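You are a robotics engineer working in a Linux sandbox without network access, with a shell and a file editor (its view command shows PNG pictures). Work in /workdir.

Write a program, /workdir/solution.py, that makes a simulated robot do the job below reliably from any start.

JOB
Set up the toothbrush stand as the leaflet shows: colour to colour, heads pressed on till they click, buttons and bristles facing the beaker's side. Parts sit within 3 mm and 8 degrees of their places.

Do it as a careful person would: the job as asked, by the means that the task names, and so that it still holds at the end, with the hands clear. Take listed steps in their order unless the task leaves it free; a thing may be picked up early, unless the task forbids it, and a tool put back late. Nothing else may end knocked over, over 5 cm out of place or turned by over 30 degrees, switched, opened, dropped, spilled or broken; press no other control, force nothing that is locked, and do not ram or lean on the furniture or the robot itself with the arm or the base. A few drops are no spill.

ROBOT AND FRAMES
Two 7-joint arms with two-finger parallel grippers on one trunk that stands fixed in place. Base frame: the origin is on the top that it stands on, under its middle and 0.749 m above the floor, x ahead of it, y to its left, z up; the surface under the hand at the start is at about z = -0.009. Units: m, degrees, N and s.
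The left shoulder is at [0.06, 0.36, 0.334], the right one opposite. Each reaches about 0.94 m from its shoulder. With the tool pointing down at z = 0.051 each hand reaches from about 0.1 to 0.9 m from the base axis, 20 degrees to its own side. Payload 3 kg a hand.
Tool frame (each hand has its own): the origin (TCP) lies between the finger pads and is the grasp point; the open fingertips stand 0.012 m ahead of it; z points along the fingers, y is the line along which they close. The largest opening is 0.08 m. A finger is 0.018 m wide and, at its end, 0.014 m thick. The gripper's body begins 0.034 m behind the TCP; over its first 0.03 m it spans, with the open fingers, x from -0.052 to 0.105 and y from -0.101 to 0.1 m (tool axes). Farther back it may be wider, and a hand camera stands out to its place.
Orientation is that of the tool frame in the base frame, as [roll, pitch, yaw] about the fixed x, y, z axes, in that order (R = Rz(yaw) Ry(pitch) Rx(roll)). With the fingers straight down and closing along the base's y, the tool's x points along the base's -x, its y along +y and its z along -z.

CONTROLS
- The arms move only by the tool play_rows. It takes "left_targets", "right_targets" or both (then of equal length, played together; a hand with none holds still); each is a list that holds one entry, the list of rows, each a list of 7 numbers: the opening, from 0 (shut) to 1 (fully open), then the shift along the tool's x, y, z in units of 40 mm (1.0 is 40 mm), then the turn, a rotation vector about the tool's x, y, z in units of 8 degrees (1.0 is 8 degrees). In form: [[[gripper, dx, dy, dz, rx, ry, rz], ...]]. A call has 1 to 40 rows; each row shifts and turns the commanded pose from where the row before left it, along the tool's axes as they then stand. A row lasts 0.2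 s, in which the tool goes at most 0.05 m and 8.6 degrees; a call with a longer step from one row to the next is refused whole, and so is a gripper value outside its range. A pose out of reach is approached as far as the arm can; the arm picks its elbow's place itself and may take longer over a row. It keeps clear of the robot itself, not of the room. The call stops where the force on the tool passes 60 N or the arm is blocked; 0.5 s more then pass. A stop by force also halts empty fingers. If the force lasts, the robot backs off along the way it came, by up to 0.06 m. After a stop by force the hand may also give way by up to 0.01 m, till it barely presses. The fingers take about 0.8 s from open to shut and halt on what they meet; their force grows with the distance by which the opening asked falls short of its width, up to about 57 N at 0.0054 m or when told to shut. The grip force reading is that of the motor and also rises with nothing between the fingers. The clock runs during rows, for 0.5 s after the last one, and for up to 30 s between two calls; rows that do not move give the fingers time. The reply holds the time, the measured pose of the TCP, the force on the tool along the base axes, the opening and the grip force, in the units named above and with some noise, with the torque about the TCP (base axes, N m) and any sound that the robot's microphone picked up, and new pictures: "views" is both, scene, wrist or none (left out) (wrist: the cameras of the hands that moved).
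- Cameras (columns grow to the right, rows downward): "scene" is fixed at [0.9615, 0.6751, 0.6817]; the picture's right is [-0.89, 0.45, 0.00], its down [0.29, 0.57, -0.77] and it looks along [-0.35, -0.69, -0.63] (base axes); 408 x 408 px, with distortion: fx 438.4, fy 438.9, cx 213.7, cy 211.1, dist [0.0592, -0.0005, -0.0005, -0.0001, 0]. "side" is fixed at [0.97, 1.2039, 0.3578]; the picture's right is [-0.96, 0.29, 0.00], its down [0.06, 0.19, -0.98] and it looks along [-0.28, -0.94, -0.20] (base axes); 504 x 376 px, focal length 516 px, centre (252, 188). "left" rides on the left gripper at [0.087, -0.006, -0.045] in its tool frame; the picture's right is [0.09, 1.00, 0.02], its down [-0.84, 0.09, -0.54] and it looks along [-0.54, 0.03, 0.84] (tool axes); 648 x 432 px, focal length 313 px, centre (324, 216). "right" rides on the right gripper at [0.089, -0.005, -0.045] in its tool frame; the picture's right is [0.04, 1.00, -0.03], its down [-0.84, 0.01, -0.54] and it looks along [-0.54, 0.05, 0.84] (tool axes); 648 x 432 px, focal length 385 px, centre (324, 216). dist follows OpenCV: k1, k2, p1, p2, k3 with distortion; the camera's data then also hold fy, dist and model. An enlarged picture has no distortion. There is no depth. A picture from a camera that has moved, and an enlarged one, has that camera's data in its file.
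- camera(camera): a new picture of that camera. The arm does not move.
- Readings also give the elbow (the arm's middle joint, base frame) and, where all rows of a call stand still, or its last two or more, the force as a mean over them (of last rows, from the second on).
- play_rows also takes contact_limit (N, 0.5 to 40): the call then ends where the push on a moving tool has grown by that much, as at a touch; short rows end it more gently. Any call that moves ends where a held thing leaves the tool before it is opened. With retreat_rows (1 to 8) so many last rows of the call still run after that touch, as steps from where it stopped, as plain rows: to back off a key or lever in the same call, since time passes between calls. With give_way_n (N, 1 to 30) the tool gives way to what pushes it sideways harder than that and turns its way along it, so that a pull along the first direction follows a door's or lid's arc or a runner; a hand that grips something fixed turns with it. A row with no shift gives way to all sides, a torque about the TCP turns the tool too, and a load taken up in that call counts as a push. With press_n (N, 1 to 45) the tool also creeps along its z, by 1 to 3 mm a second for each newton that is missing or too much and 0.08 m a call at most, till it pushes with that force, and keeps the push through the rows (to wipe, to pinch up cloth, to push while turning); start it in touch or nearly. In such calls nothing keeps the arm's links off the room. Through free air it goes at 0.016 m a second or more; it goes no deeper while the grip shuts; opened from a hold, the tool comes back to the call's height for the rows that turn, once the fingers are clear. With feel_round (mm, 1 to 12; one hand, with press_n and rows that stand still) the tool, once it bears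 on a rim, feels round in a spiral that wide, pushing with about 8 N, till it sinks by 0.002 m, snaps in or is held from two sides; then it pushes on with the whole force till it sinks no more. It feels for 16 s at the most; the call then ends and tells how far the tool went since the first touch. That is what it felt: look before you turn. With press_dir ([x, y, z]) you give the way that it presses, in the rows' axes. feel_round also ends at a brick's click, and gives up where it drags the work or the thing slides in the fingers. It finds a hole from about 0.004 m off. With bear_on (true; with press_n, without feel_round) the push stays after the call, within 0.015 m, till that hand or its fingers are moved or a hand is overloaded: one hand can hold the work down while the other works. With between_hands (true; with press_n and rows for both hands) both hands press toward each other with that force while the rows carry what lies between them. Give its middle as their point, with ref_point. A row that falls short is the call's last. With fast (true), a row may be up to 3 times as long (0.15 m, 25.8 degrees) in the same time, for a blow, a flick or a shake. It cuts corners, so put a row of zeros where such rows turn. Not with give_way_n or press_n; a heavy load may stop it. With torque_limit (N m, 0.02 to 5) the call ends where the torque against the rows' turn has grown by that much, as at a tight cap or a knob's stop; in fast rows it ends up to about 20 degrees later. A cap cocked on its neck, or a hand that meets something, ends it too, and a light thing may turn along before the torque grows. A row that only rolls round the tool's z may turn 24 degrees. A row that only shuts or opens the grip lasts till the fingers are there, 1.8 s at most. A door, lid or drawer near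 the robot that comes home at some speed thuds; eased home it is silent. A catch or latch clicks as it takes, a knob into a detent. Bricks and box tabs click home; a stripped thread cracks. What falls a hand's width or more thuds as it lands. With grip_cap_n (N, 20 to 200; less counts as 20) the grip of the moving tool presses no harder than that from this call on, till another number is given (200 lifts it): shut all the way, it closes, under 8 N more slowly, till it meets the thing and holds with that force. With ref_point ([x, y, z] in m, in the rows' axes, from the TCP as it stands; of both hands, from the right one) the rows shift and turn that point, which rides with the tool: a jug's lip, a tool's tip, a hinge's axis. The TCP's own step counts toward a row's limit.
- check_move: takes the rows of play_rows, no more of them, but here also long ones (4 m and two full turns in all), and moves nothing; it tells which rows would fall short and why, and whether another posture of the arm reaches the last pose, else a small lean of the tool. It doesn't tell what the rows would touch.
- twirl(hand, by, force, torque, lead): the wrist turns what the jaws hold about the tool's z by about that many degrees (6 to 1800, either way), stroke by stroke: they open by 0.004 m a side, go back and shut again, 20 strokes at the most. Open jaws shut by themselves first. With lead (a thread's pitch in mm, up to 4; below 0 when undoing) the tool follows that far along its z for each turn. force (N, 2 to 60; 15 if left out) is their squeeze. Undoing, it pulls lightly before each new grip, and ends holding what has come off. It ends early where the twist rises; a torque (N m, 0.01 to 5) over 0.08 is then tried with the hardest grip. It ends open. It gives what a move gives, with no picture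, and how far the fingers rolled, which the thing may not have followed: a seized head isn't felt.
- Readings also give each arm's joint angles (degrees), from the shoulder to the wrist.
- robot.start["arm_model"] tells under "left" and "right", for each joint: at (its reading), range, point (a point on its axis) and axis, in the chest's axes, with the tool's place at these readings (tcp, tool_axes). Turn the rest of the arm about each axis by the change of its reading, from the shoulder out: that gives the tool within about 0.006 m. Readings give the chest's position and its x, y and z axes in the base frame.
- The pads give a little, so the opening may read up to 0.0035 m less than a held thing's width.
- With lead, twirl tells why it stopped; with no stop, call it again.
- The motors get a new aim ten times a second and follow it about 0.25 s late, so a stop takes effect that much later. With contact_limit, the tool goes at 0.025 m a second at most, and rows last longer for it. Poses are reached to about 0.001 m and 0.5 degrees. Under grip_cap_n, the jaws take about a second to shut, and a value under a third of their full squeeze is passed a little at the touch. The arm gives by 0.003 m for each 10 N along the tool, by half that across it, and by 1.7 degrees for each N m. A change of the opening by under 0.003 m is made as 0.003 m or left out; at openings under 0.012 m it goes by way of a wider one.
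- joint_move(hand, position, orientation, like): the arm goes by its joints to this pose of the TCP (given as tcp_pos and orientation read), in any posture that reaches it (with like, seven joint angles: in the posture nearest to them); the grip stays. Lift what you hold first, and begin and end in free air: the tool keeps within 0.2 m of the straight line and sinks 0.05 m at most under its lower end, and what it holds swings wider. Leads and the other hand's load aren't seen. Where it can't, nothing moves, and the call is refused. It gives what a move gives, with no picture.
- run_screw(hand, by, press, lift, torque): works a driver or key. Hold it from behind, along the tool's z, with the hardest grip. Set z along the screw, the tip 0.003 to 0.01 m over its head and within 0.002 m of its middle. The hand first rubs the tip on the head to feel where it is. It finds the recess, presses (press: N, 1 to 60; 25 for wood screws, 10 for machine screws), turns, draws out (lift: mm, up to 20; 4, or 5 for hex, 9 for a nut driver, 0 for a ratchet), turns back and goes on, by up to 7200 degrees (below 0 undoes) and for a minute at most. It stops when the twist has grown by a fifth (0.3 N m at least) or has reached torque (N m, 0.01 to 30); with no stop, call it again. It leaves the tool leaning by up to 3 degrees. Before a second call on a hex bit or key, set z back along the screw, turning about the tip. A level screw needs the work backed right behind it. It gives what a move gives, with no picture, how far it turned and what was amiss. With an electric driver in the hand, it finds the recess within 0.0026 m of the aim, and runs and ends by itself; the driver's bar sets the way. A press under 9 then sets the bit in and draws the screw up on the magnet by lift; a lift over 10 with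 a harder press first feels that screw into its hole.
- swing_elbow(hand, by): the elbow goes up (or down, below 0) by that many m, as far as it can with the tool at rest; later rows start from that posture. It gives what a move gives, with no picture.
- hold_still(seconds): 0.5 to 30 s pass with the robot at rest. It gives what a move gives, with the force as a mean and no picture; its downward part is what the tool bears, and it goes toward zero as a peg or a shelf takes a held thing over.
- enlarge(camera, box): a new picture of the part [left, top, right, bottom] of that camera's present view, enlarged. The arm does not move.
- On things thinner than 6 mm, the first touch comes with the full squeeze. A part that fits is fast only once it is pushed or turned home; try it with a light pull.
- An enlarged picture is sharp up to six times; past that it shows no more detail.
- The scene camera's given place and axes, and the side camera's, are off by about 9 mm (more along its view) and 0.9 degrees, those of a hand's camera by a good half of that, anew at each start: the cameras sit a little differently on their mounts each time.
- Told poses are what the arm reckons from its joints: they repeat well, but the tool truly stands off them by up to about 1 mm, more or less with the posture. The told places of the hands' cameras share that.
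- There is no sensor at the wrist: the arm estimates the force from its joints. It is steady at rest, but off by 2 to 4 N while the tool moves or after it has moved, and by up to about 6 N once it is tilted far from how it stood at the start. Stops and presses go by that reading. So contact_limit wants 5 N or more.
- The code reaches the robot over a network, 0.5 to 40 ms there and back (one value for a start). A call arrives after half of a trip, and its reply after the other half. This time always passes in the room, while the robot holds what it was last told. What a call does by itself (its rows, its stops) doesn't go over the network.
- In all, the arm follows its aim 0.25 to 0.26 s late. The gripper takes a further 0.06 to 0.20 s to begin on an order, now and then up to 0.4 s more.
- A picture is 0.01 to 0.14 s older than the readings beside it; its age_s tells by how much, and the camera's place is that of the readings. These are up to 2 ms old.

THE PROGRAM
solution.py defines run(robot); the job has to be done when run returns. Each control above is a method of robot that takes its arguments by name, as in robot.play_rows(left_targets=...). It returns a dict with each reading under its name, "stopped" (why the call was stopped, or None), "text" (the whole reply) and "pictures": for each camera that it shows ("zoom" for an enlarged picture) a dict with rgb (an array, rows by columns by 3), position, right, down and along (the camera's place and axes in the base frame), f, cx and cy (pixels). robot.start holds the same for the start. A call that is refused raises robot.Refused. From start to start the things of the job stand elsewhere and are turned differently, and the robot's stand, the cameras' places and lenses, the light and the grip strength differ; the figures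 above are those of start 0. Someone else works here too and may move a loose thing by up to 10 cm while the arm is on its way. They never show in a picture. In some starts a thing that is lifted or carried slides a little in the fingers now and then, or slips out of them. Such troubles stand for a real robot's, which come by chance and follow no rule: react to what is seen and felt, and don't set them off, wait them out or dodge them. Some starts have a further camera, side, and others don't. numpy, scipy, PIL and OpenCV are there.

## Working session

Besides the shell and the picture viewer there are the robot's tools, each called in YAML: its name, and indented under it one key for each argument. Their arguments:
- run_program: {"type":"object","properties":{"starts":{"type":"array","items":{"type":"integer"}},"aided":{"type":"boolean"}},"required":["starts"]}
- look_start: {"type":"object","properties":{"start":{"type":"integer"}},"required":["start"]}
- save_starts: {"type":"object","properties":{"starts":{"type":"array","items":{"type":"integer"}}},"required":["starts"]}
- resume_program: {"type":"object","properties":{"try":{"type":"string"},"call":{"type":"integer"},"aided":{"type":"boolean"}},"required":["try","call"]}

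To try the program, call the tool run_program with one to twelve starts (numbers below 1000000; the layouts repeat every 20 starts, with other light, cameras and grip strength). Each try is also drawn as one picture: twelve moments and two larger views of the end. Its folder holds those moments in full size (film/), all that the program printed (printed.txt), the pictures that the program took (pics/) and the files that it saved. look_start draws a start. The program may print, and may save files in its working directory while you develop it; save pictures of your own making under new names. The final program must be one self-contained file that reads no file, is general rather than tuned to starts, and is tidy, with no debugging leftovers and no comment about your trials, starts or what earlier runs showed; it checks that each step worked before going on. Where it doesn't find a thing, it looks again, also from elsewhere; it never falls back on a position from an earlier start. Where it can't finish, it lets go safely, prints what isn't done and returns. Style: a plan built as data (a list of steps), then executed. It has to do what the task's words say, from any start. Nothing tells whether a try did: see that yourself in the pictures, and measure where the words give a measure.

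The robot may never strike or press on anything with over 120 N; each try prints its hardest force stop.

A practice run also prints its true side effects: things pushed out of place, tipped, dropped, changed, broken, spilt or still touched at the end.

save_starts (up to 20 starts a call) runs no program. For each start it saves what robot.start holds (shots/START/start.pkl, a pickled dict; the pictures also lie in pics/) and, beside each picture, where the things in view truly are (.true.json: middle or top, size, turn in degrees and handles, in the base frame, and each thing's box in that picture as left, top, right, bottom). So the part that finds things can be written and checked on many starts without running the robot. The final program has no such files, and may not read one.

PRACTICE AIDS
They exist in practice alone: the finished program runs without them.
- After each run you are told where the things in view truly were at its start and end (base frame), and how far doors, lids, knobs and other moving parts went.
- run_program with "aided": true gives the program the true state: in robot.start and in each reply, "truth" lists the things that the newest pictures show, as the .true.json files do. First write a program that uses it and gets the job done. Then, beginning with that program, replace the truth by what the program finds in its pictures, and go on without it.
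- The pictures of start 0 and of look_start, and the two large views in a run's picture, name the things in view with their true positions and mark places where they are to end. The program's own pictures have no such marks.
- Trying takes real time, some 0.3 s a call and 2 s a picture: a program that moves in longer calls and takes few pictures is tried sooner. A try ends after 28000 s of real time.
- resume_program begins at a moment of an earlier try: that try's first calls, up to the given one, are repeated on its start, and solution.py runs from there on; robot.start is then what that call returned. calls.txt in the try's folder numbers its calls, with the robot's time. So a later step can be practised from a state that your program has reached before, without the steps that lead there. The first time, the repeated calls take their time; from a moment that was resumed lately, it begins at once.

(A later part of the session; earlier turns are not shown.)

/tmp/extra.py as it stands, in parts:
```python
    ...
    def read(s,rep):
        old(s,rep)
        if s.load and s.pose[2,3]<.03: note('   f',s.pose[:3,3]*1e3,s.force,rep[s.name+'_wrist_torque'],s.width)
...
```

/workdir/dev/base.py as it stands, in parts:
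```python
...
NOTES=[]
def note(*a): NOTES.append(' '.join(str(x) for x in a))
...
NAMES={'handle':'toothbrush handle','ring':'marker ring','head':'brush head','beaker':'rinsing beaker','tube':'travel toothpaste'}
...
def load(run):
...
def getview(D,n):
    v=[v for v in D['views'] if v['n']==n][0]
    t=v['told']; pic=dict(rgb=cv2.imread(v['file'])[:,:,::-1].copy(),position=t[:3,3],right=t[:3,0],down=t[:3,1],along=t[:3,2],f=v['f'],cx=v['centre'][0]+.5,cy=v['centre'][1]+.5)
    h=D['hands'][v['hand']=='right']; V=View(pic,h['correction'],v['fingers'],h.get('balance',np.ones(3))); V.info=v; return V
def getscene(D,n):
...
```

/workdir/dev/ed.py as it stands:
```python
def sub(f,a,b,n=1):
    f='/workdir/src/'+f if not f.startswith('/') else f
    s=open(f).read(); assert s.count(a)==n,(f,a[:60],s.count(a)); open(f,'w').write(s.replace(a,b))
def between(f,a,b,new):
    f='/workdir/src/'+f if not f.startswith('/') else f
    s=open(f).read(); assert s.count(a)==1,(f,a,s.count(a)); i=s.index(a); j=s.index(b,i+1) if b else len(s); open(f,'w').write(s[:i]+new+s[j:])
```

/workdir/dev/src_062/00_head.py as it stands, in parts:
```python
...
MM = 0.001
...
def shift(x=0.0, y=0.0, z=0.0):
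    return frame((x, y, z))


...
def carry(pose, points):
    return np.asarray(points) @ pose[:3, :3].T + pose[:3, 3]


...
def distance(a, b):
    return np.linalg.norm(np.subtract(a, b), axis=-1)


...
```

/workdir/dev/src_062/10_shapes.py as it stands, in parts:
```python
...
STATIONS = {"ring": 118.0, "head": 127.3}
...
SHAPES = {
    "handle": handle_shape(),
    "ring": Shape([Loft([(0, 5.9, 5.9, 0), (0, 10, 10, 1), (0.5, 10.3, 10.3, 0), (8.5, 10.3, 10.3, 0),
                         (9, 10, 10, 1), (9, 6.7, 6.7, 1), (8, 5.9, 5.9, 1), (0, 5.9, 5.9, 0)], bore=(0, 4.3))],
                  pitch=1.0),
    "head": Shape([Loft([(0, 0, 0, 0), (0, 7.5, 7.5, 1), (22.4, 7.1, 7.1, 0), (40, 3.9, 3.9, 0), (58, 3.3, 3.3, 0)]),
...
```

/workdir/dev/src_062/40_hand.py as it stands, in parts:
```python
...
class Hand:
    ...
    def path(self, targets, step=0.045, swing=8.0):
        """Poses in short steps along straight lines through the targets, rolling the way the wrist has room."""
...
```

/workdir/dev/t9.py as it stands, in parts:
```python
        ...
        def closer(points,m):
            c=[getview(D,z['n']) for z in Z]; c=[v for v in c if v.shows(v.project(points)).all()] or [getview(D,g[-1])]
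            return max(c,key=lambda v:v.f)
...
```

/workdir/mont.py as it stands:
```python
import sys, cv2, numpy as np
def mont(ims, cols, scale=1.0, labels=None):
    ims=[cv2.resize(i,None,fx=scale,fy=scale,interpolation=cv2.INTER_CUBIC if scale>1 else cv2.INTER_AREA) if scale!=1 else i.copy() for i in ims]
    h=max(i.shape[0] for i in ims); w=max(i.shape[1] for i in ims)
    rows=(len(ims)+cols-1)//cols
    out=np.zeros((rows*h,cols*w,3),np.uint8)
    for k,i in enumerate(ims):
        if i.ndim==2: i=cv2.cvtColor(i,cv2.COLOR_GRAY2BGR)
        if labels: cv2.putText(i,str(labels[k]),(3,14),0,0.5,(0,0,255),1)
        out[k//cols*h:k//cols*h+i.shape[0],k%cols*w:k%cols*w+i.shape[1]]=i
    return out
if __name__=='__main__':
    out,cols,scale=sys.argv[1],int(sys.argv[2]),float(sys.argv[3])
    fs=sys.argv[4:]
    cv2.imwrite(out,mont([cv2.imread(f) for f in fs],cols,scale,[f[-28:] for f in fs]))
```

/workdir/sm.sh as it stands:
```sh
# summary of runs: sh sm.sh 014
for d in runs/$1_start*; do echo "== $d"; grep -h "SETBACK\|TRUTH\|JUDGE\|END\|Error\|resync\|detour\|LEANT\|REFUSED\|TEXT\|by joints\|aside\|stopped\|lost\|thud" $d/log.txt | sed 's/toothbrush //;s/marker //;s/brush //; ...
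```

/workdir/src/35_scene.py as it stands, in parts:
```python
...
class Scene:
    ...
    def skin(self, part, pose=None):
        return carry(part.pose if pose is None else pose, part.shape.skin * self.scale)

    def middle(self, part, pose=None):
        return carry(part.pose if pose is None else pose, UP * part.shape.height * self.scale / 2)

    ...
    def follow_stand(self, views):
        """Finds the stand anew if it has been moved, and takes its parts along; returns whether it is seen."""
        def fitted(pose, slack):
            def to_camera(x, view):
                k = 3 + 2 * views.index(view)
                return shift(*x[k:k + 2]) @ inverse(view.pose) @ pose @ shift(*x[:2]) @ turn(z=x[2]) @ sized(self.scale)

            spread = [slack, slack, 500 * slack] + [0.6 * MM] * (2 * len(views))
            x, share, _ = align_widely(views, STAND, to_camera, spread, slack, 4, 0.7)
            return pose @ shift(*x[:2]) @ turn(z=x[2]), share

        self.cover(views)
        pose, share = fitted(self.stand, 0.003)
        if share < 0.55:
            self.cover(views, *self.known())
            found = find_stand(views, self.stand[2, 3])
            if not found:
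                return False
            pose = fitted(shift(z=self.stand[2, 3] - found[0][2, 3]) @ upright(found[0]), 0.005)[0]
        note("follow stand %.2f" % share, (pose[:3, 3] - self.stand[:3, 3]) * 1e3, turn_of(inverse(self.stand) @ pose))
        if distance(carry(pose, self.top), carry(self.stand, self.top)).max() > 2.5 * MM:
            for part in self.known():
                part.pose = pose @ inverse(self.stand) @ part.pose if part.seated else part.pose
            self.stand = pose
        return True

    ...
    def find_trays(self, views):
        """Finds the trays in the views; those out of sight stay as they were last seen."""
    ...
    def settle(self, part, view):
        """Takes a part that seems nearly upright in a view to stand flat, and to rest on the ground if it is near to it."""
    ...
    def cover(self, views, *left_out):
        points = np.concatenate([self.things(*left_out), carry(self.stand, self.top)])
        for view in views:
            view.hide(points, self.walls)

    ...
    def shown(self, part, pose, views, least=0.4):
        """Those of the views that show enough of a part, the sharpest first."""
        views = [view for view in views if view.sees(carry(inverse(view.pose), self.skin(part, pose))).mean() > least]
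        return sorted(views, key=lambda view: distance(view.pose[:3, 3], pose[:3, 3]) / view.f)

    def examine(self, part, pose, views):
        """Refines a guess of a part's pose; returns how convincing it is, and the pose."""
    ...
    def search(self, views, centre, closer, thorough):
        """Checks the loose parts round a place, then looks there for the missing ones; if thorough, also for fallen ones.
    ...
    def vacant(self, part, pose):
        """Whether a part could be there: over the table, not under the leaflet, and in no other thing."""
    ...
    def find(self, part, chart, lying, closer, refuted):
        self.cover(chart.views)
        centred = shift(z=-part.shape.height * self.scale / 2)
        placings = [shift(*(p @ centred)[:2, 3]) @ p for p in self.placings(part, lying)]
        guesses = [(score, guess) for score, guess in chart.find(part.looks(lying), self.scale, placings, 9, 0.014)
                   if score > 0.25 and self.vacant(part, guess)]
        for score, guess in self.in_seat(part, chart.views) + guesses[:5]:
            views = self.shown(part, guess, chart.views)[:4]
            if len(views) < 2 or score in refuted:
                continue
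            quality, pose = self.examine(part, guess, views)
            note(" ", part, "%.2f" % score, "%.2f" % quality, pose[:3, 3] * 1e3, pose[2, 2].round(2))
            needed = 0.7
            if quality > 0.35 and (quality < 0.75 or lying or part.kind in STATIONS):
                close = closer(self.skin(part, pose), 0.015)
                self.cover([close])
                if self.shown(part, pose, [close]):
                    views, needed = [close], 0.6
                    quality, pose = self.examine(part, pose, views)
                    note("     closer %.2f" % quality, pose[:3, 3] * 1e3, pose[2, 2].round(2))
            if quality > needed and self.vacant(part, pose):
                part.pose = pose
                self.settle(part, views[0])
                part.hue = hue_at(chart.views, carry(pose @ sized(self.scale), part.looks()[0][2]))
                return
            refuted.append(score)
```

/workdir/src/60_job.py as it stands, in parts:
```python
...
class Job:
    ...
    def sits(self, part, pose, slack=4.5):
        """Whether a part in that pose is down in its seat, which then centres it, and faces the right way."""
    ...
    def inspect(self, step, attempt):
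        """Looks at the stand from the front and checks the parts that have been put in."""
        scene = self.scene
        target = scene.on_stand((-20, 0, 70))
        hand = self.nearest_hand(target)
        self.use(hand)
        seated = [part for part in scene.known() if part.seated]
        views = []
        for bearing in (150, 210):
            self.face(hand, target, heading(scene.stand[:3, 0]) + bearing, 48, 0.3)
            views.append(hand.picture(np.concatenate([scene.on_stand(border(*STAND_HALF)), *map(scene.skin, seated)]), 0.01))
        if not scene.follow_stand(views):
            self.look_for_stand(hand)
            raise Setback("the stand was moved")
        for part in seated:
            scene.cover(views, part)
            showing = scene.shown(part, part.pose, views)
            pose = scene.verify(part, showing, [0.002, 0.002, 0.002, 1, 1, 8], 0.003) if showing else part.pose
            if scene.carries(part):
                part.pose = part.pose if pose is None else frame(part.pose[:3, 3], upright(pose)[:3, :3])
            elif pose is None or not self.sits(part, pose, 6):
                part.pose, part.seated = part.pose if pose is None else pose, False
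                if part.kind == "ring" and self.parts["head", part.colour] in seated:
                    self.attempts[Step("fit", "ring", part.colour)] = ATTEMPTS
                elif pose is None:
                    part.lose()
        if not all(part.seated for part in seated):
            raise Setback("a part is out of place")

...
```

```bash
cd /workdir && cat > /tmp/q.py <<'E'
exec(open('dev/base.py').read())
import re
rows=[]
for d in sorted(glob.glob('runs/04[1-9]_start*')+glob.glob('runs/0[5-9]*_start*')):
    if not os.path.exists(d+'/data.pkl') or not os.path.exists(d+'/log.txt'): continue
    D=pickle.load(open(d+'/data.pkl','rb')); L=open(d+'/log.txt').read()
    L='\n'.join(l for l in L.split('\n') if 'TRUTH' not in l)
    for m in re.finditer(r'\]\s+(\w+)(?: \(\w+\))? ([\d.]+) ([\d.]+) \[[^\n]*\n\[\d+ p(\d+)\]\s+closer ([-\d.]+) \[(.*?)\] ([-\d.]+)',L):
        v=[v for v in D['views'] if v['n']==int(m[4])]
        if not v or v[0]['truth'] is None: continue
        p=np.array(m[6].split(),float)*MM; h=SHAPES[m[1]].height*D['scene']['scale']/2; c=float(m[7])
        ok=any(abs(distance(p,t['centre'])-h)<.005 and abs(abs(np.cos(np.radians(t['tilt'])))-abs(c))<.25 for t in v[0]['truth'] if t['name']==NAMES[m[1]])
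        rows.append((m[1],abs(c)<.7,ok,float(m[3]),float(m[5]),d[5:],m[4]))
for k in NAMES:
  for ly in (False,True):
    T=[r for r in rows if r[:3]==(k,ly,True)]; F=[r for r in rows if r[:3]==(k,ly,False)]
    print(k,'lying'*ly,len(T),len(F),'\n   true low',[r[3:5] for r in sorted(T,key=lambda r:r[4])[:9]],'\n   false high',[r[3:5] for r in sorted(F,key=lambda r:-r[4]-r[3])[:6]])
E
python3 /tmp/q.py
```

```text
handle  0 0 
   true low [] 
   false high []
handle lying 0 0 
   true low [] 
   false high []
ring  174 23 
   true low [(0.88, 0.0), (0.85, 0.35), (0.95, 0.58), (0.78, 0.67), (0.86, 0.77), (0.71, 0.78), (1.0, 0.79), (0.87, 0.79), (0.97, 0.8)] 
   false high [(0.95, 0.82), (0.8, 0.97), (0.75, 0.88), (0.67, 0.56), (0.61, 0.35), (0.61, 0.35)]
ring lying 13 11 
   true low [(0.87, 0.77), (0.76, 0.78), (0.84, 0.8), (0.84, 0.84), (0.74, 0.85), (0.83, 0.86), (0.65, 0.87), (0.79, 0.88), (0.83, 0.89)] 
   false high [(0.65, 0.36), (0.6, 0.34), (0.57, 0.34), (0.48, 0.32), (0.44, 0.3), (0.4, 0.32)]
head  155 8 
   true low [(0.82, 0.47), (0.47, 0.52), (0.47, 0.56), (0.61, 0.58), (0.82, 0.71), (0.8, 0.73), (0.76, 0.75), (0.77, 0.75), (0.81, 0.76)] 
   false high [(0.37, 0.26), (0.45, 0.15), (0.47, 0.1), (0.43, 0.1), (0.35, 0.17), (0.37, 0.06)]
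head lying 30 56 
   true low [(0.82, 0.64), (0.78, 0.67), (0.83, 0.67), (0.77, 0.68), (0.77, 0.68), (0.8, 0.68), (0.8, 0.68), (0.79, 0.68), (0.79, 0.69)] 
   false high [(0.5, 0.39), (0.55, 0.3), (0.48, 0.35), (0.53, 0.29), (0.42, 0.36), (0.48, 0.3)]
beaker  0 0 
   true low [] 
   false high []
beaker lying 5 0 
   true low [(0.5, 0.29), (0.93, 0.36), (0.9, 0.71), (0.92, 0.75), (0.87, 0.85)] 
   false high []
tube  13 3 
   true low [(0.35, 0.24), (0.65, 0.32), (0.64, 0.32), (0.62, 0.33), (0.49, 0.35), (0.65, 0.36), (0.46, 0.39), (0.64, 0.4), (0.38, 0.4)] 
   false high [(0.42, 0.3), (0.37, 0.22), (0.37, 0.18)]
tube lying 3 13 
   true low [(0.88, 0.89), (0.98, 0.9), (0.89, 0.95)] 
   false high [(0.64, 0.6), (0.49, 0.61), (0.4, 0.6), (0.4, 0.51), (0.43, 0.44), (0.52, 0.35)]
```

```bash
cd /workdir && python3 - <<'E'
exec(open('/workdir/dev/ed.py').read())
between('35_scene.py','''            needed = 0.7
''','''                part.pose = pose
                self.settle(part, views[0])''','''            sure = quality > 0.7
            if quality > 0.35 and (quality < 0.75 or lying or part.kind in STATIONS):
                close = closer(self.skin(part, pose), 0.015)
                self.cover([close])
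                if self.shown(part, pose, [close]):
                    close_quality, close_pose = self.examine(part, pose, [close])
                    note("     closer %.2f" % close_quality, close_pose[:3, 3] * 1e3, close_pose[2, 2].round(2))
                    sure = quality + close_quality > 1.26
                    if close_quality > 0.6:
                        sure, pose, views = True, close_pose, [close]
            if sure and self.vacant(part, pose):
''')
sub('60_job.py','self.sits(part, pose, 6)','self.sits(part, pose, 5.2)')
E
cat > dev/survey.py <<'E'
# replays the survey of recorded aided runs
exec(open('dev/base.py').read())
import re
seen=set()
for d in sorted(glob.glob('runs/0[4-9]*_start*'))[::-1][int(sys.argv[1])::2]:
    run=d[5:]
    if not os.path.exists(d+'/data.pkl') or not os.path.exists(d+'/log.txt') or 'STEP survey' not in open(d+'/log.txt').read() or run[4:] in seen: continue
    D=load(run); n0=D['n0']; ns=[v['n'] for v in D['views'] if v['n']>=n0 and v['f']<480 and v['truth']][:8]
    if len(ns)<8 or len(D['views'])!=len(glob.glob(d+'/pics/*_zoom.png')): continue
    seen.add(run[4:])
    S=getscene(D,n0); T={}; NOTES.clear()
    for g in (ns[:4],ns[4:]):
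        V=[getview(D,n) for n in g]; c=np.mean([carry(v.pose,(0,0,(S.table+.03-v.pose[2,3])/v.pose[2,2])) for v in V],0)
        S.find_trays(V); blind=copy.copy(V[0]); blind.pose=shift(z=-9)@blind.pose; blind.fingers=()
        S.search(V,c,lambda *a:blind,False)
        for v in V:
            for t in v.info['truth']:
                if 'centre' in t: T[t['name'],tuple(t['centre'])]=t
    bad=[]
    for (k,c),p in S.parts.items():
        if p.pose is None: bad.append(f'{p} MISSING')
        elif min(distance(S.middle(p),t['centre']) for t in T.values() if t['name']==NAMES[k])>.005: bad.append(f'{p} off')
    print(run,bad,[' '.join(n.split('[')[0].split()) for n in NOTES if re.match(r'\s+(tube|ring \(teal|handle \(teal)',n)],flush=True)
E
(OMP_NUM_THREADS=1 timeout 500 python3 dev/survey.py 0 > /tmp/s0.txt 2>&1 & OMP_NUM_THREADS=1 timeout 500 python3 dev/survey.py 1 > /tmp/s1.txt 2>&1; wait); cat /tmp/s0.txt /tmp/s1.txt | cut -c1-170; sh build.sh
```

```text
062_start333 ['tube MISSING'] ['handle (teal) 1.06 0.80', 'tube 0.36 0.04', 'tube 0.35 0.01', 'tube 0.34 0.02', 'tube 0.34 0.04', 'tube 0.33 0.02', 'tube 0.60 0.48', 'tub
062_start328 [] ['handle (teal) 0.98 0.86', 'tube 0.32 0.06', 'tube 0.29 0.03', 'tube 0.29 0.00', 'tube 0.27 0.04', 'tube 0.27 0.11', 'tube 0.75 0.93', 'ring (teal) 1.09 
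062_start322 [] ['handle (teal) 0.98 0.86', 'tube 0.35 0.14', 'tube 0.33 0.09', 'tube 0.32 0.09', 'tube 0.81 0.92', 'ring (teal) 1.27 0.98']
054_start318 [] ['handle (teal) 0.98 0.78', 'tube 0.32 0.05', 'tube 0.29 0.03', 'tube 0.26 0.05', 'tube 0.26 0.01', 'tube 0.26 0.02', 'tube 0.71 0.90', 'ring (teal) 1.20 
054_start314 [] ['handle (teal) 1.05 0.89', 'tube 0.37 0.05', 'tube 0.34 0.09', 'tube 0.33 0.03', 'tube 0.32 0.07', 'tube 0.32 0.08', 'tube 0.73 0.94', 'ring (teal) 1.29 
054_start304 ['ring (yellow) MISSING'] ['handle (teal) 1.11 0.82', 'tube 0.33 0.12', 'tube 0.32 0.12', 'tube 0.32 0.06', 'tube 0.31 0.02', 'tube 0.31 0.06', 'tube 0.60 0.
052_start306 [] ['handle (teal) 1.09 0.86', 'tube 0.33 0.08', 'tube 0.30 0.03', 'tube 0.29 0.06', 'tube 0.29 0.05', 'tube 0.28 0.05', 'tube 0.66 0.94', 'ring (teal) 1.11 
048_start303 [] ['handle (teal) 1.14 0.86', 'tube 0.37 0.06', 'tube 0.31 0.06', 'tube 0.29 0.03', 'tube 0.29 0.07', 'tube 0.28 0.06', 'tube 0.90 0.90', 'ring (teal) 0.99 
044_start296 [] ['handle (teal) 1.06 0.76', 'tube 0.34 0.03', 'tube 0.27 0.03', 'tube 0.27 0.10', 'tube 0.26 0.11', 'tube 0.26 0.06', 'tube 0.76 0.92', 'ring (teal) 1.24 
044_start291 [] ['handle (teal) 1.12 0.89', 'tube 0.50 0.20', 'tube 0.42 0.23', 'tube 0.42 0.20', 'tube 0.39 0.21', 'tube 0.38 0.16', 'tube 0.82 0.92', 'ring (teal) 1.23 
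044_start280 [] ['handle (teal) 1.12 0.87', 'tube 0.32 0.03', 'tube 0.32 0.07', 'tube 0.31 0.05', 'tube 0.31 0.04', 'tube 0.31 0.09', 'tube 0.74 0.93', 'ring (teal) 1.24 
042_start253 [] ['handle (teal) 1.14 0.81', 'tube 0.32 0.06', 'tube 0.32 0.11', 'tube 0.28 0.08', 'tube 0.28 0.05', 'tube 0.27 0.03', 'tube 0.76 0.92', 'ring (teal) 1.18 
042_start246 [] ['handle (teal) 1.11 0.90', 'tube 0.36 0.06', 'tube 0.34 0.07', 'tube 0.34 0.10', 'tube 0.33 0.06', 'tube 0.32 0.09', 'tube 0.67 0.94', 'ring (teal) 1.15 
042_start241 [] ['handle (teal) 0.98 0.83', 'tube 0.38 0.02', 'tube 0.37 0.05', 'tube 0.37 0.05', 'tube 0.37 0.03', 'tube 0.70 0.88', 'ring (teal) 1.17 0.72']
041_start233 [] ['handle (teal) 1.10 0.88', 'tube 0.44 0.13', 'tube 0.41 0.14', 'tube 0.38 0.08', 'tube 0.37 0.17', 'tube 0.37 0.07', 'ring (teal) 0.44 0.26', 'ring (teal
041_start213 [] ['handle (teal) 1.13 0.85', 'tube 0.35 0.02', 'tube 0.34 0.07', 'tube 0.32 0.10', 'tube 0.31 0.09', 'tube 0.31 0.05', 'tube 0.78 0.93', 'ring (teal) 1.09 
041_start207 ['head (yellow) MISSING'] ['handle (teal) 1.07 0.82', 'tube 0.29 0.05', 'tube 0.28 0.01', 'tube 0.27 0.07', 'tube 0.27 0.03', 'tube 0.26 0.06', 'tube 0.90 0.
062_start337 [] ['handle (teal) 0.96 0.80', 'tube 0.32 0.01', 'tube 0.32 0.01', 'tube 0.31 0.04', 'tube 0.29 0.03', 'tube 0.29 0.00', 'tube 0.74 0.87', 'ring (teal) 1.11 
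062_start329 [] ['handle (teal) 1.03 0.86', 'tube 0.33 0.06', 'tube 0.32 0.05', 'tube 0.32 0.03', 'tube 0.31 0.05', 'tube 0.30 0.04', 'tube 0.63 0.87', 'ring (teal) 1.10 
062_start325 [] ['handle (teal) 1.01 0.76', 'tube 0.36 0.05', 'tube 0.33 0.04', 'tube 0.32 0.04', 'tube 0.31 0.05', 'tube 0.31 0.03', 'tube 0.71 0.88', 'ring (teal) 1.01 
054_start317 [] ['handle (teal) 1.01 0.82', 'tube 0.34 0.03', 'tube 0.34 0.10', 'tube 0.30 0.13', 'tube 0.28 0.05', 'tube 0.27 0.04', 'tube 0.82 0.93', 'ring (teal) 1.22 
054_start309 [] ['handle (teal) 1.10 0.84', 'tube 0.33 0.05', 'tube 0.33 0.06', 'tube 0.32 0.02', 'tube 0.32 0.06', 'tube 0.32 0.06', 'tube 0.74 0.88', 'ring (teal) 1.06 
054_start301 [] ['handle (teal) 1.02 0.90', 'tube 0.32 0.07', 'tube 0.32 0.09', 'tube 0.31 0.03', 'tube 0.30 0.05', 'tube 0.30 0.04', 'tube 0.76 0.90', 'ring (teal) 1.31 
052_start285 [] ['handle (teal) 0.93 0.79', 'tube 0.34 0.07', 'tube 0.33 0.08', 'tube 0.79 0.88', 'ring (teal) 1.06 0.95']
048_start310 [] ['handle (teal) 1.12 0.78', 'tube 0.29 0.04', 'tube 0.29 0.03', 'tube 0.29 0.04', 'tube 0.28 0.05', 'tube 0.26 0.01', 'tube 0.81 0.93', 'ring (teal) 1.26 
044_start299 [] ['handle (teal) 1.09 0.87', 'tube 0.36 0.03', 'tube 0.35 0.02', 'tube 0.34 0.03', 'tube 0.33 0.04', 'tube 0.32 0.06', 'tube 0.66 0.55', 'tube 0.49 0.09', 
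044_start294 [] ['handle (teal) 1.01 0.77', 'tube 0.36 0.07', 'tube 0.35 0.08', 'tube 0.33 0.06', 'tube 0.33 0.06', 'tube 0.33 0.11', 'tube 0.60 0.88', 'ring (teal) 1.06 
042_start255 [] ['handle (teal) 1.08 0.84', 'tube 0.34 0.03', 'tube 0.30 0.02', 'tube 0.29 0.05', 'tube 0.28 0.03', 'tube 0.28 0.05', 'tube 0.73 0.94', 'ring (teal) 1.06 
042_start248 [] ['handle (teal) 0.99 0.80', 'tube 0.33 0.06', 'tube 0.29 0.01', 'tube 0.27 0.05', 'tube 0.27 0.01', 'tube 0.27 0.02', 'tube 0.80 0.92', 'ring (teal) 1.09 
042_start244 [] ['handle (teal) 1.14 0.77', 'tube 0.40 0.05', 'tube 0.36 0.01', 'tube 0.35 0.05', 'tube 0.35 0.11', 'tube 0.35 0.03', 'tube 0.57 0.79', 'ring (teal) 1.16 
041_start235 [] ['handle (teal) 1.09 0.81', 'tube 0.37 0.15', 'tube 0.36 0.02', 'tube 0.36 0.02', 'tube 0.34 0.06', 'tube 0.32 0.01', 'tube 0.74 0.87', 'ring (teal) 0.95 
041_start215 [] ['handle (teal) 1.11 0.78', 'tube 0.29 0.08', 'tube 0.29 0.13', 'tube 0.28 0.04', 'tube 0.28 0.08', 'tube 0.28 0.02', 'tube 0.82 0.93', 'ring (teal) 1.03 
041_start212 ['tube MISSING'] ['handle (teal) 0.98 0.78', 'tube 0.38 0.04', 'tube 0.38 0.04', 'tube 0.37 0.03', 'tube 0.36 0.04', 'tube 0.36 0.04', 'tube 0.91 0.37', 'tub
```

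```bash
cd /workdir && grep -h -A1 "   tube 0.[5-9]" runs/062_start333/log.txt runs/044_start299/log.txt | head -12; grep -A1 "  ring (yellow) " runs/054_start304/log.txt | head -12; grep -A1 "  head (yellow) " runs/041_start207/log.txt | head -12; grep "start333\|start299" /tmp/s0.txt /tmp/s1.txt
```

```text
[114 p22]   tube 0.57 0.49 [466.  451.3  -2.7] 1.0
[115 p23]      closer 0.35 [465.5 451.   -3. ] 1.0
--
[78 p22]   tube 0.63 0.90 [654.  360.1  -6.2] 1.0
[78 p22]   head (teal) 1.00 0.84 [522.6 233.4  -3.2] 1.0
[64 p18]   ring (yellow) 0.46 0.00 [ 631.8 -446.5   -4.2] 0.97
[78 p22] tray 0.97 [478.6 244.4   7.5]
--
[85 p29]   ring (yellow) 1.34 0.83 [621.5 291.2  -1.3] 1.0
[86 p30]      closer 0.85 [620.7 290.9  -0.2] 1.0
[81 p25]   head (yellow) 0.92 0.82 [523.2 189.   -2.4] 1.0
[82 p26]      closer 0.86 [523.  189.1  -2.2] 1.0
/tmp/s0.txt:062_start333 ['tube MISSING'] ['handle (teal) 1.06 0.80', 'tube 0.36 0.04', 'tube 0.35 0.01', 'tube 0.34 0.02', 'tube 0.34 0.04', 'tube 0.33 0.02', 'tube 0.60 0.48', 'tube 0.45 0.16', 'tube 0.42 0.48', 'tube 0.41 0.16', 'tube 0.40 0.53', 'ring (teal) 1.06 0.92']
/tmp/s1.txt:044_start299 [] ['handle (teal) 1.09 0.87', 'tube 0.36 0.03', 'tube 0.35 0.02', 'tube 0.34 0.03', 'tube 0.33 0.04', 'tube 0.32 0.06', 'tube 0.66 0.55', 'tube 0.49 0.09', 'tube 0.45 0.80', 'ring (teal) 1.21 0.99']
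```

run_program:
  starts: [330,331,335,332,327,357]
  aided: true

```text
start 330: the program ran to its end; ended at 674 s after 496 calls; force stops 0; side effects: none; picture: runs/064_start330/film.png
truly, at the start (base frame, m): toothbrush stand middle [0.453, -0.028, 0.006], turned 121.0 degrees; toothbrush handle middle [0.667, -0.18, 0.065], turned 117.0 degrees; marker ring middle [0.418, 0.302, -0.003], turned 14.0 degrees; toothbrush handle middle [0.696, -0.266, 0.065], turned 66.0 degrees; marker ring middle [0.209, 0.198, 0.001], turned 41.0 degrees; toothbrush handle middle [0.638, -0.338, 0.065], turned -66.0 degrees; marker ring middle [0.321, 0.389, -0.003], turned -59.0 degrees; toothbrush handle middle [0.599, -0.251, 0.065], turned -106.0 degrees; marker ring middle [0.337, 0.22, 0.001], turned 143.0 degrees; rinsing beaker middle [0.717, -0.132, 0.032], turned 55.0 degrees; travel toothpaste middle [0.279, 0.085, 0.054], turned -162.0 degrees; brush head middle [0.372, 0.159, 0.029], turned 143.0 degrees; brush head middle [0.31, 0.171, 0.029], turned 132.0 degrees; brush head middle [0.269, 0.212, 0.029], turned 122.0 degrees; brush head middle [0.242, 0.246, 0.029], turned 132.0 degrees; handle tray middle [0.692, -0.229, -0.001], turned 123.0 degrees
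truly, at the end (base frame, m): toothbrush stand middle [0.454, -0.028, 0.006], turned 121.0 degrees; toothbrush handle middle [0.463, -0.116, 0.069], turned 120.0 degrees; marker ring middle [0.463, -0.116, 0.114], turned -25.0 degrees; toothbrush handle middle [0.436, -0.069, 0.069], turned 122.0 degrees; marker ring middle [0.436, -0.069, 0.114], turned -2.0 degrees; toothbrush handle middle [0.408, -0.023, 0.069], turned 122.0 degrees; marker ring middle [0.408, -0.023, 0.114], turned -113.0 degrees; toothbrush handle middle [0.381, 0.022, 0.069], turned 123.0 degrees; marker ring middle [0.381, 0.023, 0.114], turned 63.0 degrees; rinsing beaker middle [0.506, -0.059, 0.043], turned 130.0 degrees; travel toothpaste middle [0.45, 0.032, 0.062], turned -59.0 degrees; brush head middle [0.464, -0.115, 0.15], turned 122.0 degrees; brush head middle [0.409, -0.023, 0.15], turned 121.0 degrees; brush head middle [0.437, -0.069, 0.15], turned 121.0 degrees; brush head middle [0.382, 0.023, 0.15], turned 122.0 degrees
The toothbrush stand is set up.

start 331: the program ran to its end; ended at 648 s after 481 calls; force stops 0; side effects: none; picture: runs/064_start331/film.png
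truly, at the start (base frame, m): toothbrush stand middle [0.458, -0.059, 0.007], turned 136.0 degrees; toothbrush handle middle [0.623, -0.245, 0.074], turned -85.0 degrees; marker ring middle [0.322, 0.348, -0.003], turned -78.0 degrees; toothbrush handle middle [0.563, -0.28, 0.074], turned -81.0 degrees; marker ring middle [0.345, 0.185, 0.001], turned -174.0 degrees; toothbrush handle middle [0.631, -0.364, 0.074], turned 75.0 degrees; marker ring middle [0.248, 0.304, -0.003], turned -74.0 degrees; toothbrush handle middle [0.671, -0.293, 0.074], turned 21.0 degrees; marker ring middle [0.308, 0.243, 0.001], turned 127.0 degrees; rinsing beaker middle [0.772, -0.282, 0.036], turned -45.0 degrees; travel toothpaste middle [0.2, 0.156, 0.062], turned 147.0 degrees; brush head middle [0.342, 0.087, 0.033], turned 141.0 degrees; brush head middle [0.337, 0.148, 0.033], turned 173.0 degrees; brush head middle [0.276, 0.208, 0.033], turned 110.0 degrees; brush head middle [0.242, 0.233, 0.033], turned 101.0 degrees; leaflet middle [0.315, -0.288, 0.125], turned 132.0 degrees
truly, at the end (base frame, m): toothbrush stand middle [0.458, -0.059, 0.007], turned 136.0 degrees; toothbrush handle middle [0.494, -0.153, 0.078], turned 135.0 degrees; marker ring middle [0.494, -0.154, 0.13], turned -29.0 degrees; toothbrush handle middle [0.451, -0.11, 0.078], turned 136.0 degrees; marker ring middle [0.451, -0.11, 0.13], turned 127.0 degrees; toothbrush handle middle [0.407, -0.068, 0.078], turned 135.0 degrees; marker ring middle [0.408, -0.068, 0.13], turned -113.0 degrees; toothbrush handle middle [0.364, -0.025, 0.078], turned 136.0 degrees; marker ring middle [0.364, -0.024, 0.13], turned 126.0 degrees; rinsing beaker middle [0.524, -0.078, 0.049], turned 72.0 degrees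; travel toothpaste middle [0.436, 0.006, 0.07], turned 136.0 degrees; brush head middle [0.495, -0.152, 0.171], turned 136.0 degrees; brush head middle [0.452, -0.108, 0.171], turned 136.0 degrees; brush head middle [0.365, -0.024, 0.171], turned 135.0 degrees; brush head middle [0.408, -0.067, 0.171], turned 137.0 degrees
The toothbrush stand is set up.

start 335: the program ran to its end; ended at 1230 s after 827 calls; force stops 0; side effects: none; picture: runs/064_start335/film.png
truly, at the start (base frame, m): toothbrush stand middle [0.444, -0.058, 0.014], turned 92.0 degrees; toothbrush handle middle [0.381, -0.295, 0.08], turned -41.0 degrees; marker ring middle [0.544, 0.357, 0.004], turned 45.0 degrees; toothbrush handle middle [0.458, -0.283, 0.08], turned 33.0 degrees; marker ring middle [0.536, 0.143, 0.008], turned -143.0 degrees; toothbrush handle middle [0.419, -0.407, 0.08], turned 118.0 degrees; marker ring middle [0.669, 0.218, 0.009], turned 113.0 degrees; toothbrush handle middle [0.472, -0.407, 0.08], turned 165.0 degrees; marker ring middle [0.632, 0.23, 0.008], turned -48.0 degrees; rinsing beaker middle [0.552, -0.363, 0.043], turned 154.0 degrees; travel toothpaste middle [0.441, 0.287, 0.068], turned 93.0 degrees; brush head middle [0.478, 0.173, 0.04], turned 40.0 degrees; brush head middle [0.503, 0.199, 0.04], turned 89.0 degrees; brush head middle [0.551, 0.231, 0.04], turned 12.0 degrees; brush head middle [0.54, 0.268, 0.04], turned 43.0 degrees; brush head tray middle [0.525, 0.219, 0.007], turned 69.0 degrees
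truly, at the end (base frame, m): toothbrush stand middle [0.403, -0.088, 0.014], turned 92.0 degrees; toothbrush handle middle [0.364, -0.18, 0.085], turned 92.0 degrees; marker ring middle [0.364, -0.18, 0.136], turned -22.0 degrees; toothbrush handle middle [0.362, -0.121, 0.085], turned 93.0 degrees; marker ring middle [0.362, -0.12, 0.136], turned -160.0 degrees; toothbrush handle middle [0.361, -0.059, 0.085], turned 93.0 degrees; marker ring middle [0.36, -0.059, 0.136], turned -37.0 degrees; toothbrush handle middle [0.357, 0.001, 0.085], turned 91.0 degrees; marker ring middle [0.358, 0.001, 0.136], turned -91.0 degrees; rinsing beaker middle [0.437, -0.147, 0.056], turned -173.0 degrees; travel toothpaste middle [0.433, -0.026, 0.077], turned 91.0 degrees; brush head middle [0.363, -0.121, 0.178], turned 92.0 degrees; brush head middle [0.366, -0.18, 0.178], turned 93.0 degrees; brush head middle [0.359, 0.001, 0.178], turned 92.0 degrees; brush head middle [0.362, -0.059, 0.178], turned 92.0 degrees
Setback (1x): the stand is not seen clearly.
The toothbrush stand is set up.

start 332: the program ran to its end; ended at 1006 s after 737 calls; force stops 0; side effects: none; picture: runs/064_start332/film.png
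truly, at the start (base frame, m): toothbrush stand middle [0.476, 0.005, 0.012], turned 97.0 degrees; toothbrush handle middle [0.479, -0.363, 0.074], turned 150.0 degrees; marker ring middle [0.462, 0.368, 0.007], turned -14.0 degrees; toothbrush handle middle [0.447, -0.234, 0.074], turned -96.0 degrees; marker ring middle [0.39, 0.415, 0.003], turned 136.0 degrees; toothbrush handle middle [0.518, -0.349, 0.074], turned 59.0 degrees; marker ring middle [0.485, 0.325, 0.007], turned -178.0 degrees; toothbrush handle middle [0.527, -0.259, 0.074], turned -55.0 degrees; marker ring middle [0.467, 0.243, 0.007], turned -6.0 degrees; rinsing beaker middle [0.624, -0.322, 0.039], turned 99.0 degrees; travel toothpaste middle [0.52, 0.316, 0.013], turned 9.0 degrees; brush head middle [0.505, 0.222, 0.037], turned 104.0 degrees; brush head middle [0.502, 0.261, 0.037], turned 144.0 degrees; brush head middle [0.481, 0.308, 0.037], turned 92.0 degrees; brush head middle [0.44, 0.336, 0.037], turned 110.0 degrees; brush head tray middle [0.493, 0.291, 0.007], turned 112.0 degrees
truly, at the end (base frame, m): toothbrush stand middle [0.477, 0.005, 0.012], turned 98.0 degrees; toothbrush handle middle [0.448, -0.084, 0.078], turned 98.0 degrees; marker ring middle [0.449, -0.084, 0.126], turned -124.0 degrees; toothbrush handle middle [0.442, -0.029, 0.078], turned 94.0 degrees; marker ring middle [0.442, -0.029, 0.126], turned 83.0 degrees; toothbrush handle middle [0.434, 0.028, 0.078], turned 97.0 degrees; marker ring middle [0.434, 0.028, 0.126], turned -170.0 degrees; toothbrush handle middle [0.426, 0.084, 0.078], turned 97.0 degrees; marker ring middle [0.427, 0.084, 0.126], turned -5.0 degrees; rinsing beaker middle [0.513, -0.047, 0.051], turned 126.0 degrees;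 travel toothpaste middle [0.499, 0.064, 0.071], turned 99.0 degrees; brush head middle [0.444, -0.029, 0.164], turned 98.0 degrees; brush head middle [0.45, -0.084, 0.164], turned 98.0 degrees; brush head middle [0.428, 0.084, 0.164], turned 99.0 degrees; brush head middle [0.435, 0.028, 0.164], turned 97.0 degrees
Setback (2x): there is no room to take the tube.
Setback (1x): the right arm does not reach.
Setback (2x): something is in the way of the ring (purple).
Setback (1x): the head (orange) does not sit right.
The toothbrush stand is set up.

start 327: the program ran to its end; ended at 630 s after 448 calls; force stops 0; side effects: none; picture: runs/064_start327/film.png
truly, at the start (base frame, m): toothbrush stand middle [0.513, -0.072, 0.006], turned 80.0 degrees; toothbrush handle middle [0.464, -0.304, 0.069], turned 96.0 degrees; marker ring middle [0.482, 0.179, 0.001], turned 144.0 degrees; toothbrush handle middle [0.527, -0.412, 0.069], turned 71.0 degrees; marker ring middle [0.425, 0.241, 0.001], turned 130.0 degrees; toothbrush handle middle [0.534, -0.309, 0.069], turned 111.0 degrees; marker ring middle [0.518, 0.35, -0.004], turned -16.0 degrees; toothbrush handle middle [0.456, -0.406, 0.069], turned 81.0 degrees; marker ring middle [0.726, 0.332, -0.004], turned -139.0 degrees; rinsing beaker middle [0.593, -0.293, 0.037], turned -3.0 degrees; travel toothpaste middle [0.568, 0.152, 0.058], turned -57.0 degrees; brush head middle [0.511, 0.134, 0.031], turned 41.0 degrees; brush head middle [0.525, 0.189, 0.031], turned 92.0 degrees; brush head middle [0.514, 0.243, 0.031], turned 65.0 degrees; brush head middle [0.557, 0.249, 0.031], turned 91.0 degrees; brush head tray middle [0.528, 0.206, 0.0], turned 65.0 degrees
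truly, at the end (base frame, m): toothbrush stand middle [0.513, -0.072, 0.006], turned 80.0 degrees; toothbrush handle middle [0.46, -0.15, 0.073], turned 82.0 degrees; marker ring middle [0.459, -0.15, 0.122], turned 105.0 degrees; toothbrush handle middle [0.469, -0.094, 0.073], turned 80.0 degrees; marker ring middle [0.47, -0.094, 0.122], turned 106.0 degrees; toothbrush handle middle [0.478, -0.037, 0.073], turned 80.0 degrees; marker ring middle [0.478, -0.036, 0.122], turned -50.0 degrees; toothbrush handle middle [0.489, 0.02, 0.073], turned 80.0 degrees; marker ring middle [0.489, 0.02, 0.122], turned -179.0 degrees; rinsing beaker middle [0.533, -0.133, 0.045], turned 91.0 degrees; travel toothpaste middle [0.552, -0.02, 0.065], turned -100.0 degrees; brush head middle [0.49, 0.02, 0.161], turned 80.0 degrees; brush head middle [0.48, -0.037, 0.161], turned 80.0 degrees; brush head middle [0.461, -0.151, 0.161], turned 81.0 degrees; brush head middle [0.471, -0.094, 0.161], turned 80.0 degrees
The toothbrush stand is set up.

start 357: the program ran to its end; ended at 640 s after 473 calls; force stops 0; side effects: none; picture: runs/064_start357/film.png
truly, at the start (base frame, m): toothbrush stand middle [0.491, 0.053, 0.004], turned 78.0 degrees; toothbrush handle middle [0.522, -0.166, 0.064], turned -34.0 degrees; marker ring middle [0.421, 0.32, -0.002], turned 118.0 degrees; toothbrush handle middle [0.49, -0.31, 0.064], turned 98.0 degrees; marker ring middle [0.616, 0.426, -0.002], turned -57.0 degrees; toothbrush handle middle [0.443, -0.278, 0.064], turned -126.0 degrees; marker ring middle [0.429, 0.396, -0.002], turned 139.0 degrees; toothbrush handle middle [0.449, -0.193, 0.064], turned -119.0 degrees; marker ring middle [0.601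, 0.496, -0.005], turned 65.0 degrees; rinsing beaker middle [0.587, -0.282, 0.03], turned -61.0 degrees; travel toothpaste middle [0.467, 0.316, 0.053], turned -52.0 degrees; brush head middle [0.514, 0.272, 0.027], turned 103.0 degrees; brush head middle [0.528, 0.34, 0.027], turned 114.0 degrees; brush head middle [0.53, 0.374, 0.027], turned 40.0 degrees; brush head middle [0.528, 0.45, 0.027], turned 98.0 degrees; brush head tray middle [0.534, 0.361, -0.002], turned 84.0 degrees
truly, at the end (base frame, m): toothbrush stand middle [0.491, 0.053, 0.004], turned 78.0 degrees; toothbrush handle middle [0.436, -0.02, 0.068], turned 77.0 degrees; marker ring middle [0.436, -0.02, 0.115], turned 79.0 degrees; toothbrush handle middle [0.448, 0.034, 0.068], turned 78.0 degrees; marker ring middle [0.448, 0.034, 0.115], turned -97.0 degrees; toothbrush handle middle [0.459, 0.088, 0.068], turned 78.0 degrees; marker ring middle [0.459, 0.088, 0.115], turned 99.0 degrees; toothbrush handle middle [0.47, 0.142, 0.068], turned 78.0 degrees; marker ring middle [0.47, 0.142, 0.115], turned 24.0 degrees; rinsing beaker middle [0.508, -0.007, 0.041], turned -17.0 degrees; travel toothpaste middle [0.531, 0.101, 0.061], turned -102.0 degrees; brush head middle [0.437, -0.02, 0.152], turned 78.0 degrees; brush head middle [0.46, 0.088, 0.152], turned 78.0 degrees; brush head middle [0.472, 0.142, 0.153], turned 78.0 degrees; brush head middle [0.449, 0.034, 0.152], turned 78.0 degrees
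The toothbrush stand is set up.
```

```bash
cd /workdir && sh sm.sh 064 26 170 | grep -v "TEXT 1.00\|TEXT heard: snap\|changed by as much"
```

```text
== runs/064_start327
[445 p78] JUDGE [1.4 2. ] []
[445 p78] END cpu 33 rss 381 []
== runs/064_start330
[250 p47] resync [ 2.6 -1.2 -0.8] [-0. -0. 0.5] [ 45.5 19.8 27.6 124.9 -14.6 38.3 -114.1]
[493 p78] JUDGE [1.3 2. ] []
[493 p78] END cpu 34 rss 377 []
== runs/064_start331
[227 p47] REFUSED joint_move it found no way there; nothing moved
[229 p47] REFUSED joint_move it found no way there; nothing moved
[231 p47] REFUSED joint_move it found no way there; nothing moved
[241 p48] REFUSED joint_move it found no way there; nothing moved
[243 p48] REFUSED joint_move it found no way there; nothing moved
[245 p48] REFUSED joint_move it found no way there; nothing moved
 TRUTH off by 4: ring [0.494, -0.154, 0.13] -29.0 0
[478 p78] JUDGE [2. 1.] []
[478 p78] END cpu 36 rss 378 []
== runs/064_start332
[304 p62] setting aside head (orange)
[329 p65] setting aside tube
[334 p66] SETBACK there is no room to take the tube
[348 p66] setting aside head (yellow)
[377 p69] setting aside tube
[384 p70] SETBACK there is no room to take the tube
 TRUTH off by 4: travel toothpaste [0.52, 0.316, 0.013] 9.0 97
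[402 p70] setting aside tube
[413 p71] detour [ 49.7 69.2 7.9 51.6 -3.7 55.4 -45.4]
[418 p71] SETBACK the right arm does not reach
[424 p72] TRUTH in hand [-2.4 0. 3.1] yaw -0 tilt 1
 TRUTH off by 9000: travel toothpaste [0.529, -0.469, 0.059] 30.0 0
[441 p73] SETBACK something is in the way of the ring (purple)
 TRUTH off by 276: ring [0.485, 0.325, 0.007] -178.0 0
[476 p79] SETBACK something is in the way of the ring (purple)
[568 p93] SETBACK the head (orange) does not sit right
[734 p115] JUDGE [2.3 4. ] []
[734 p115] END cpu 81 rss 376 []
== runs/064_start335
[34 p8] TRUTH moved stand [0.444, -0.058, 0.014] 92.0 -> [0.403, -0.088, 0.014] 92.0 0
[68 p13] SETBACK the stand is not seen clearly
[325 p62] resync [-0.8 -1.6 -2.5] [-0.4 -0.2 0.3] [ 11.3 -19.7 -14.8 106.3 -5.3 92.5 -3.1]
[371 p68] setting aside head (teal)
[390 p71] setting aside tube
[407 p74] setting aside head (orange)
[426 p77] setting aside head (purple)
[445 p80] setting aside head (yellow)
[464 p83] setting aside ring (purple)
[487 p84] resync [-0.3 2.9 3. ] [ 0.1 -0.1 -0.3] [ 10. 35.4 3.4 109.1 -3.2 35.7 -95.5]
[491 p85] TRUTH moved ring [0.669, 0.218, 0.009] 113.0 -> [0.667, 0.218, 0.011] 113.0 0
[504 p89] setting aside ring (purple)
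[525 p90] resync [0.1 1.9 2.9] [-0. 0.2 0. ] [ 11.5 34.9 1.7 110. -2. 35.1 -96.4]
[531 p91] TRUTH moved ring [0.667, 0.218, 0.011] 113.0 -> [0.68, 0.192, 0.009] 38.0 90
[531 p91] TRUTH moved head tray [0.525, 0.219, 0.007] 69.0 -> [0.519, 0.176, 0.007] 84.0 0
[544 p96] setting aside ring (purple)
[583 p105] setting aside ring (purple)
[598 p107] TRUTH in hand [-0.6 -0.6 1.1] yaw -0 tilt 134
[632 p114] TRUTH in hand [0.1 0.5 0.5] yaw 0 tilt 180
[824 p137] JUDGE [1.5 1. ] []
[824 p137] END cpu 68 rss 375 []
== runs/064_start357
[266 p55] setting aside tube
[470 p83] JUDGE [1.2 1. ] []
[470 p83] END cpu 38 rss 380 []
```

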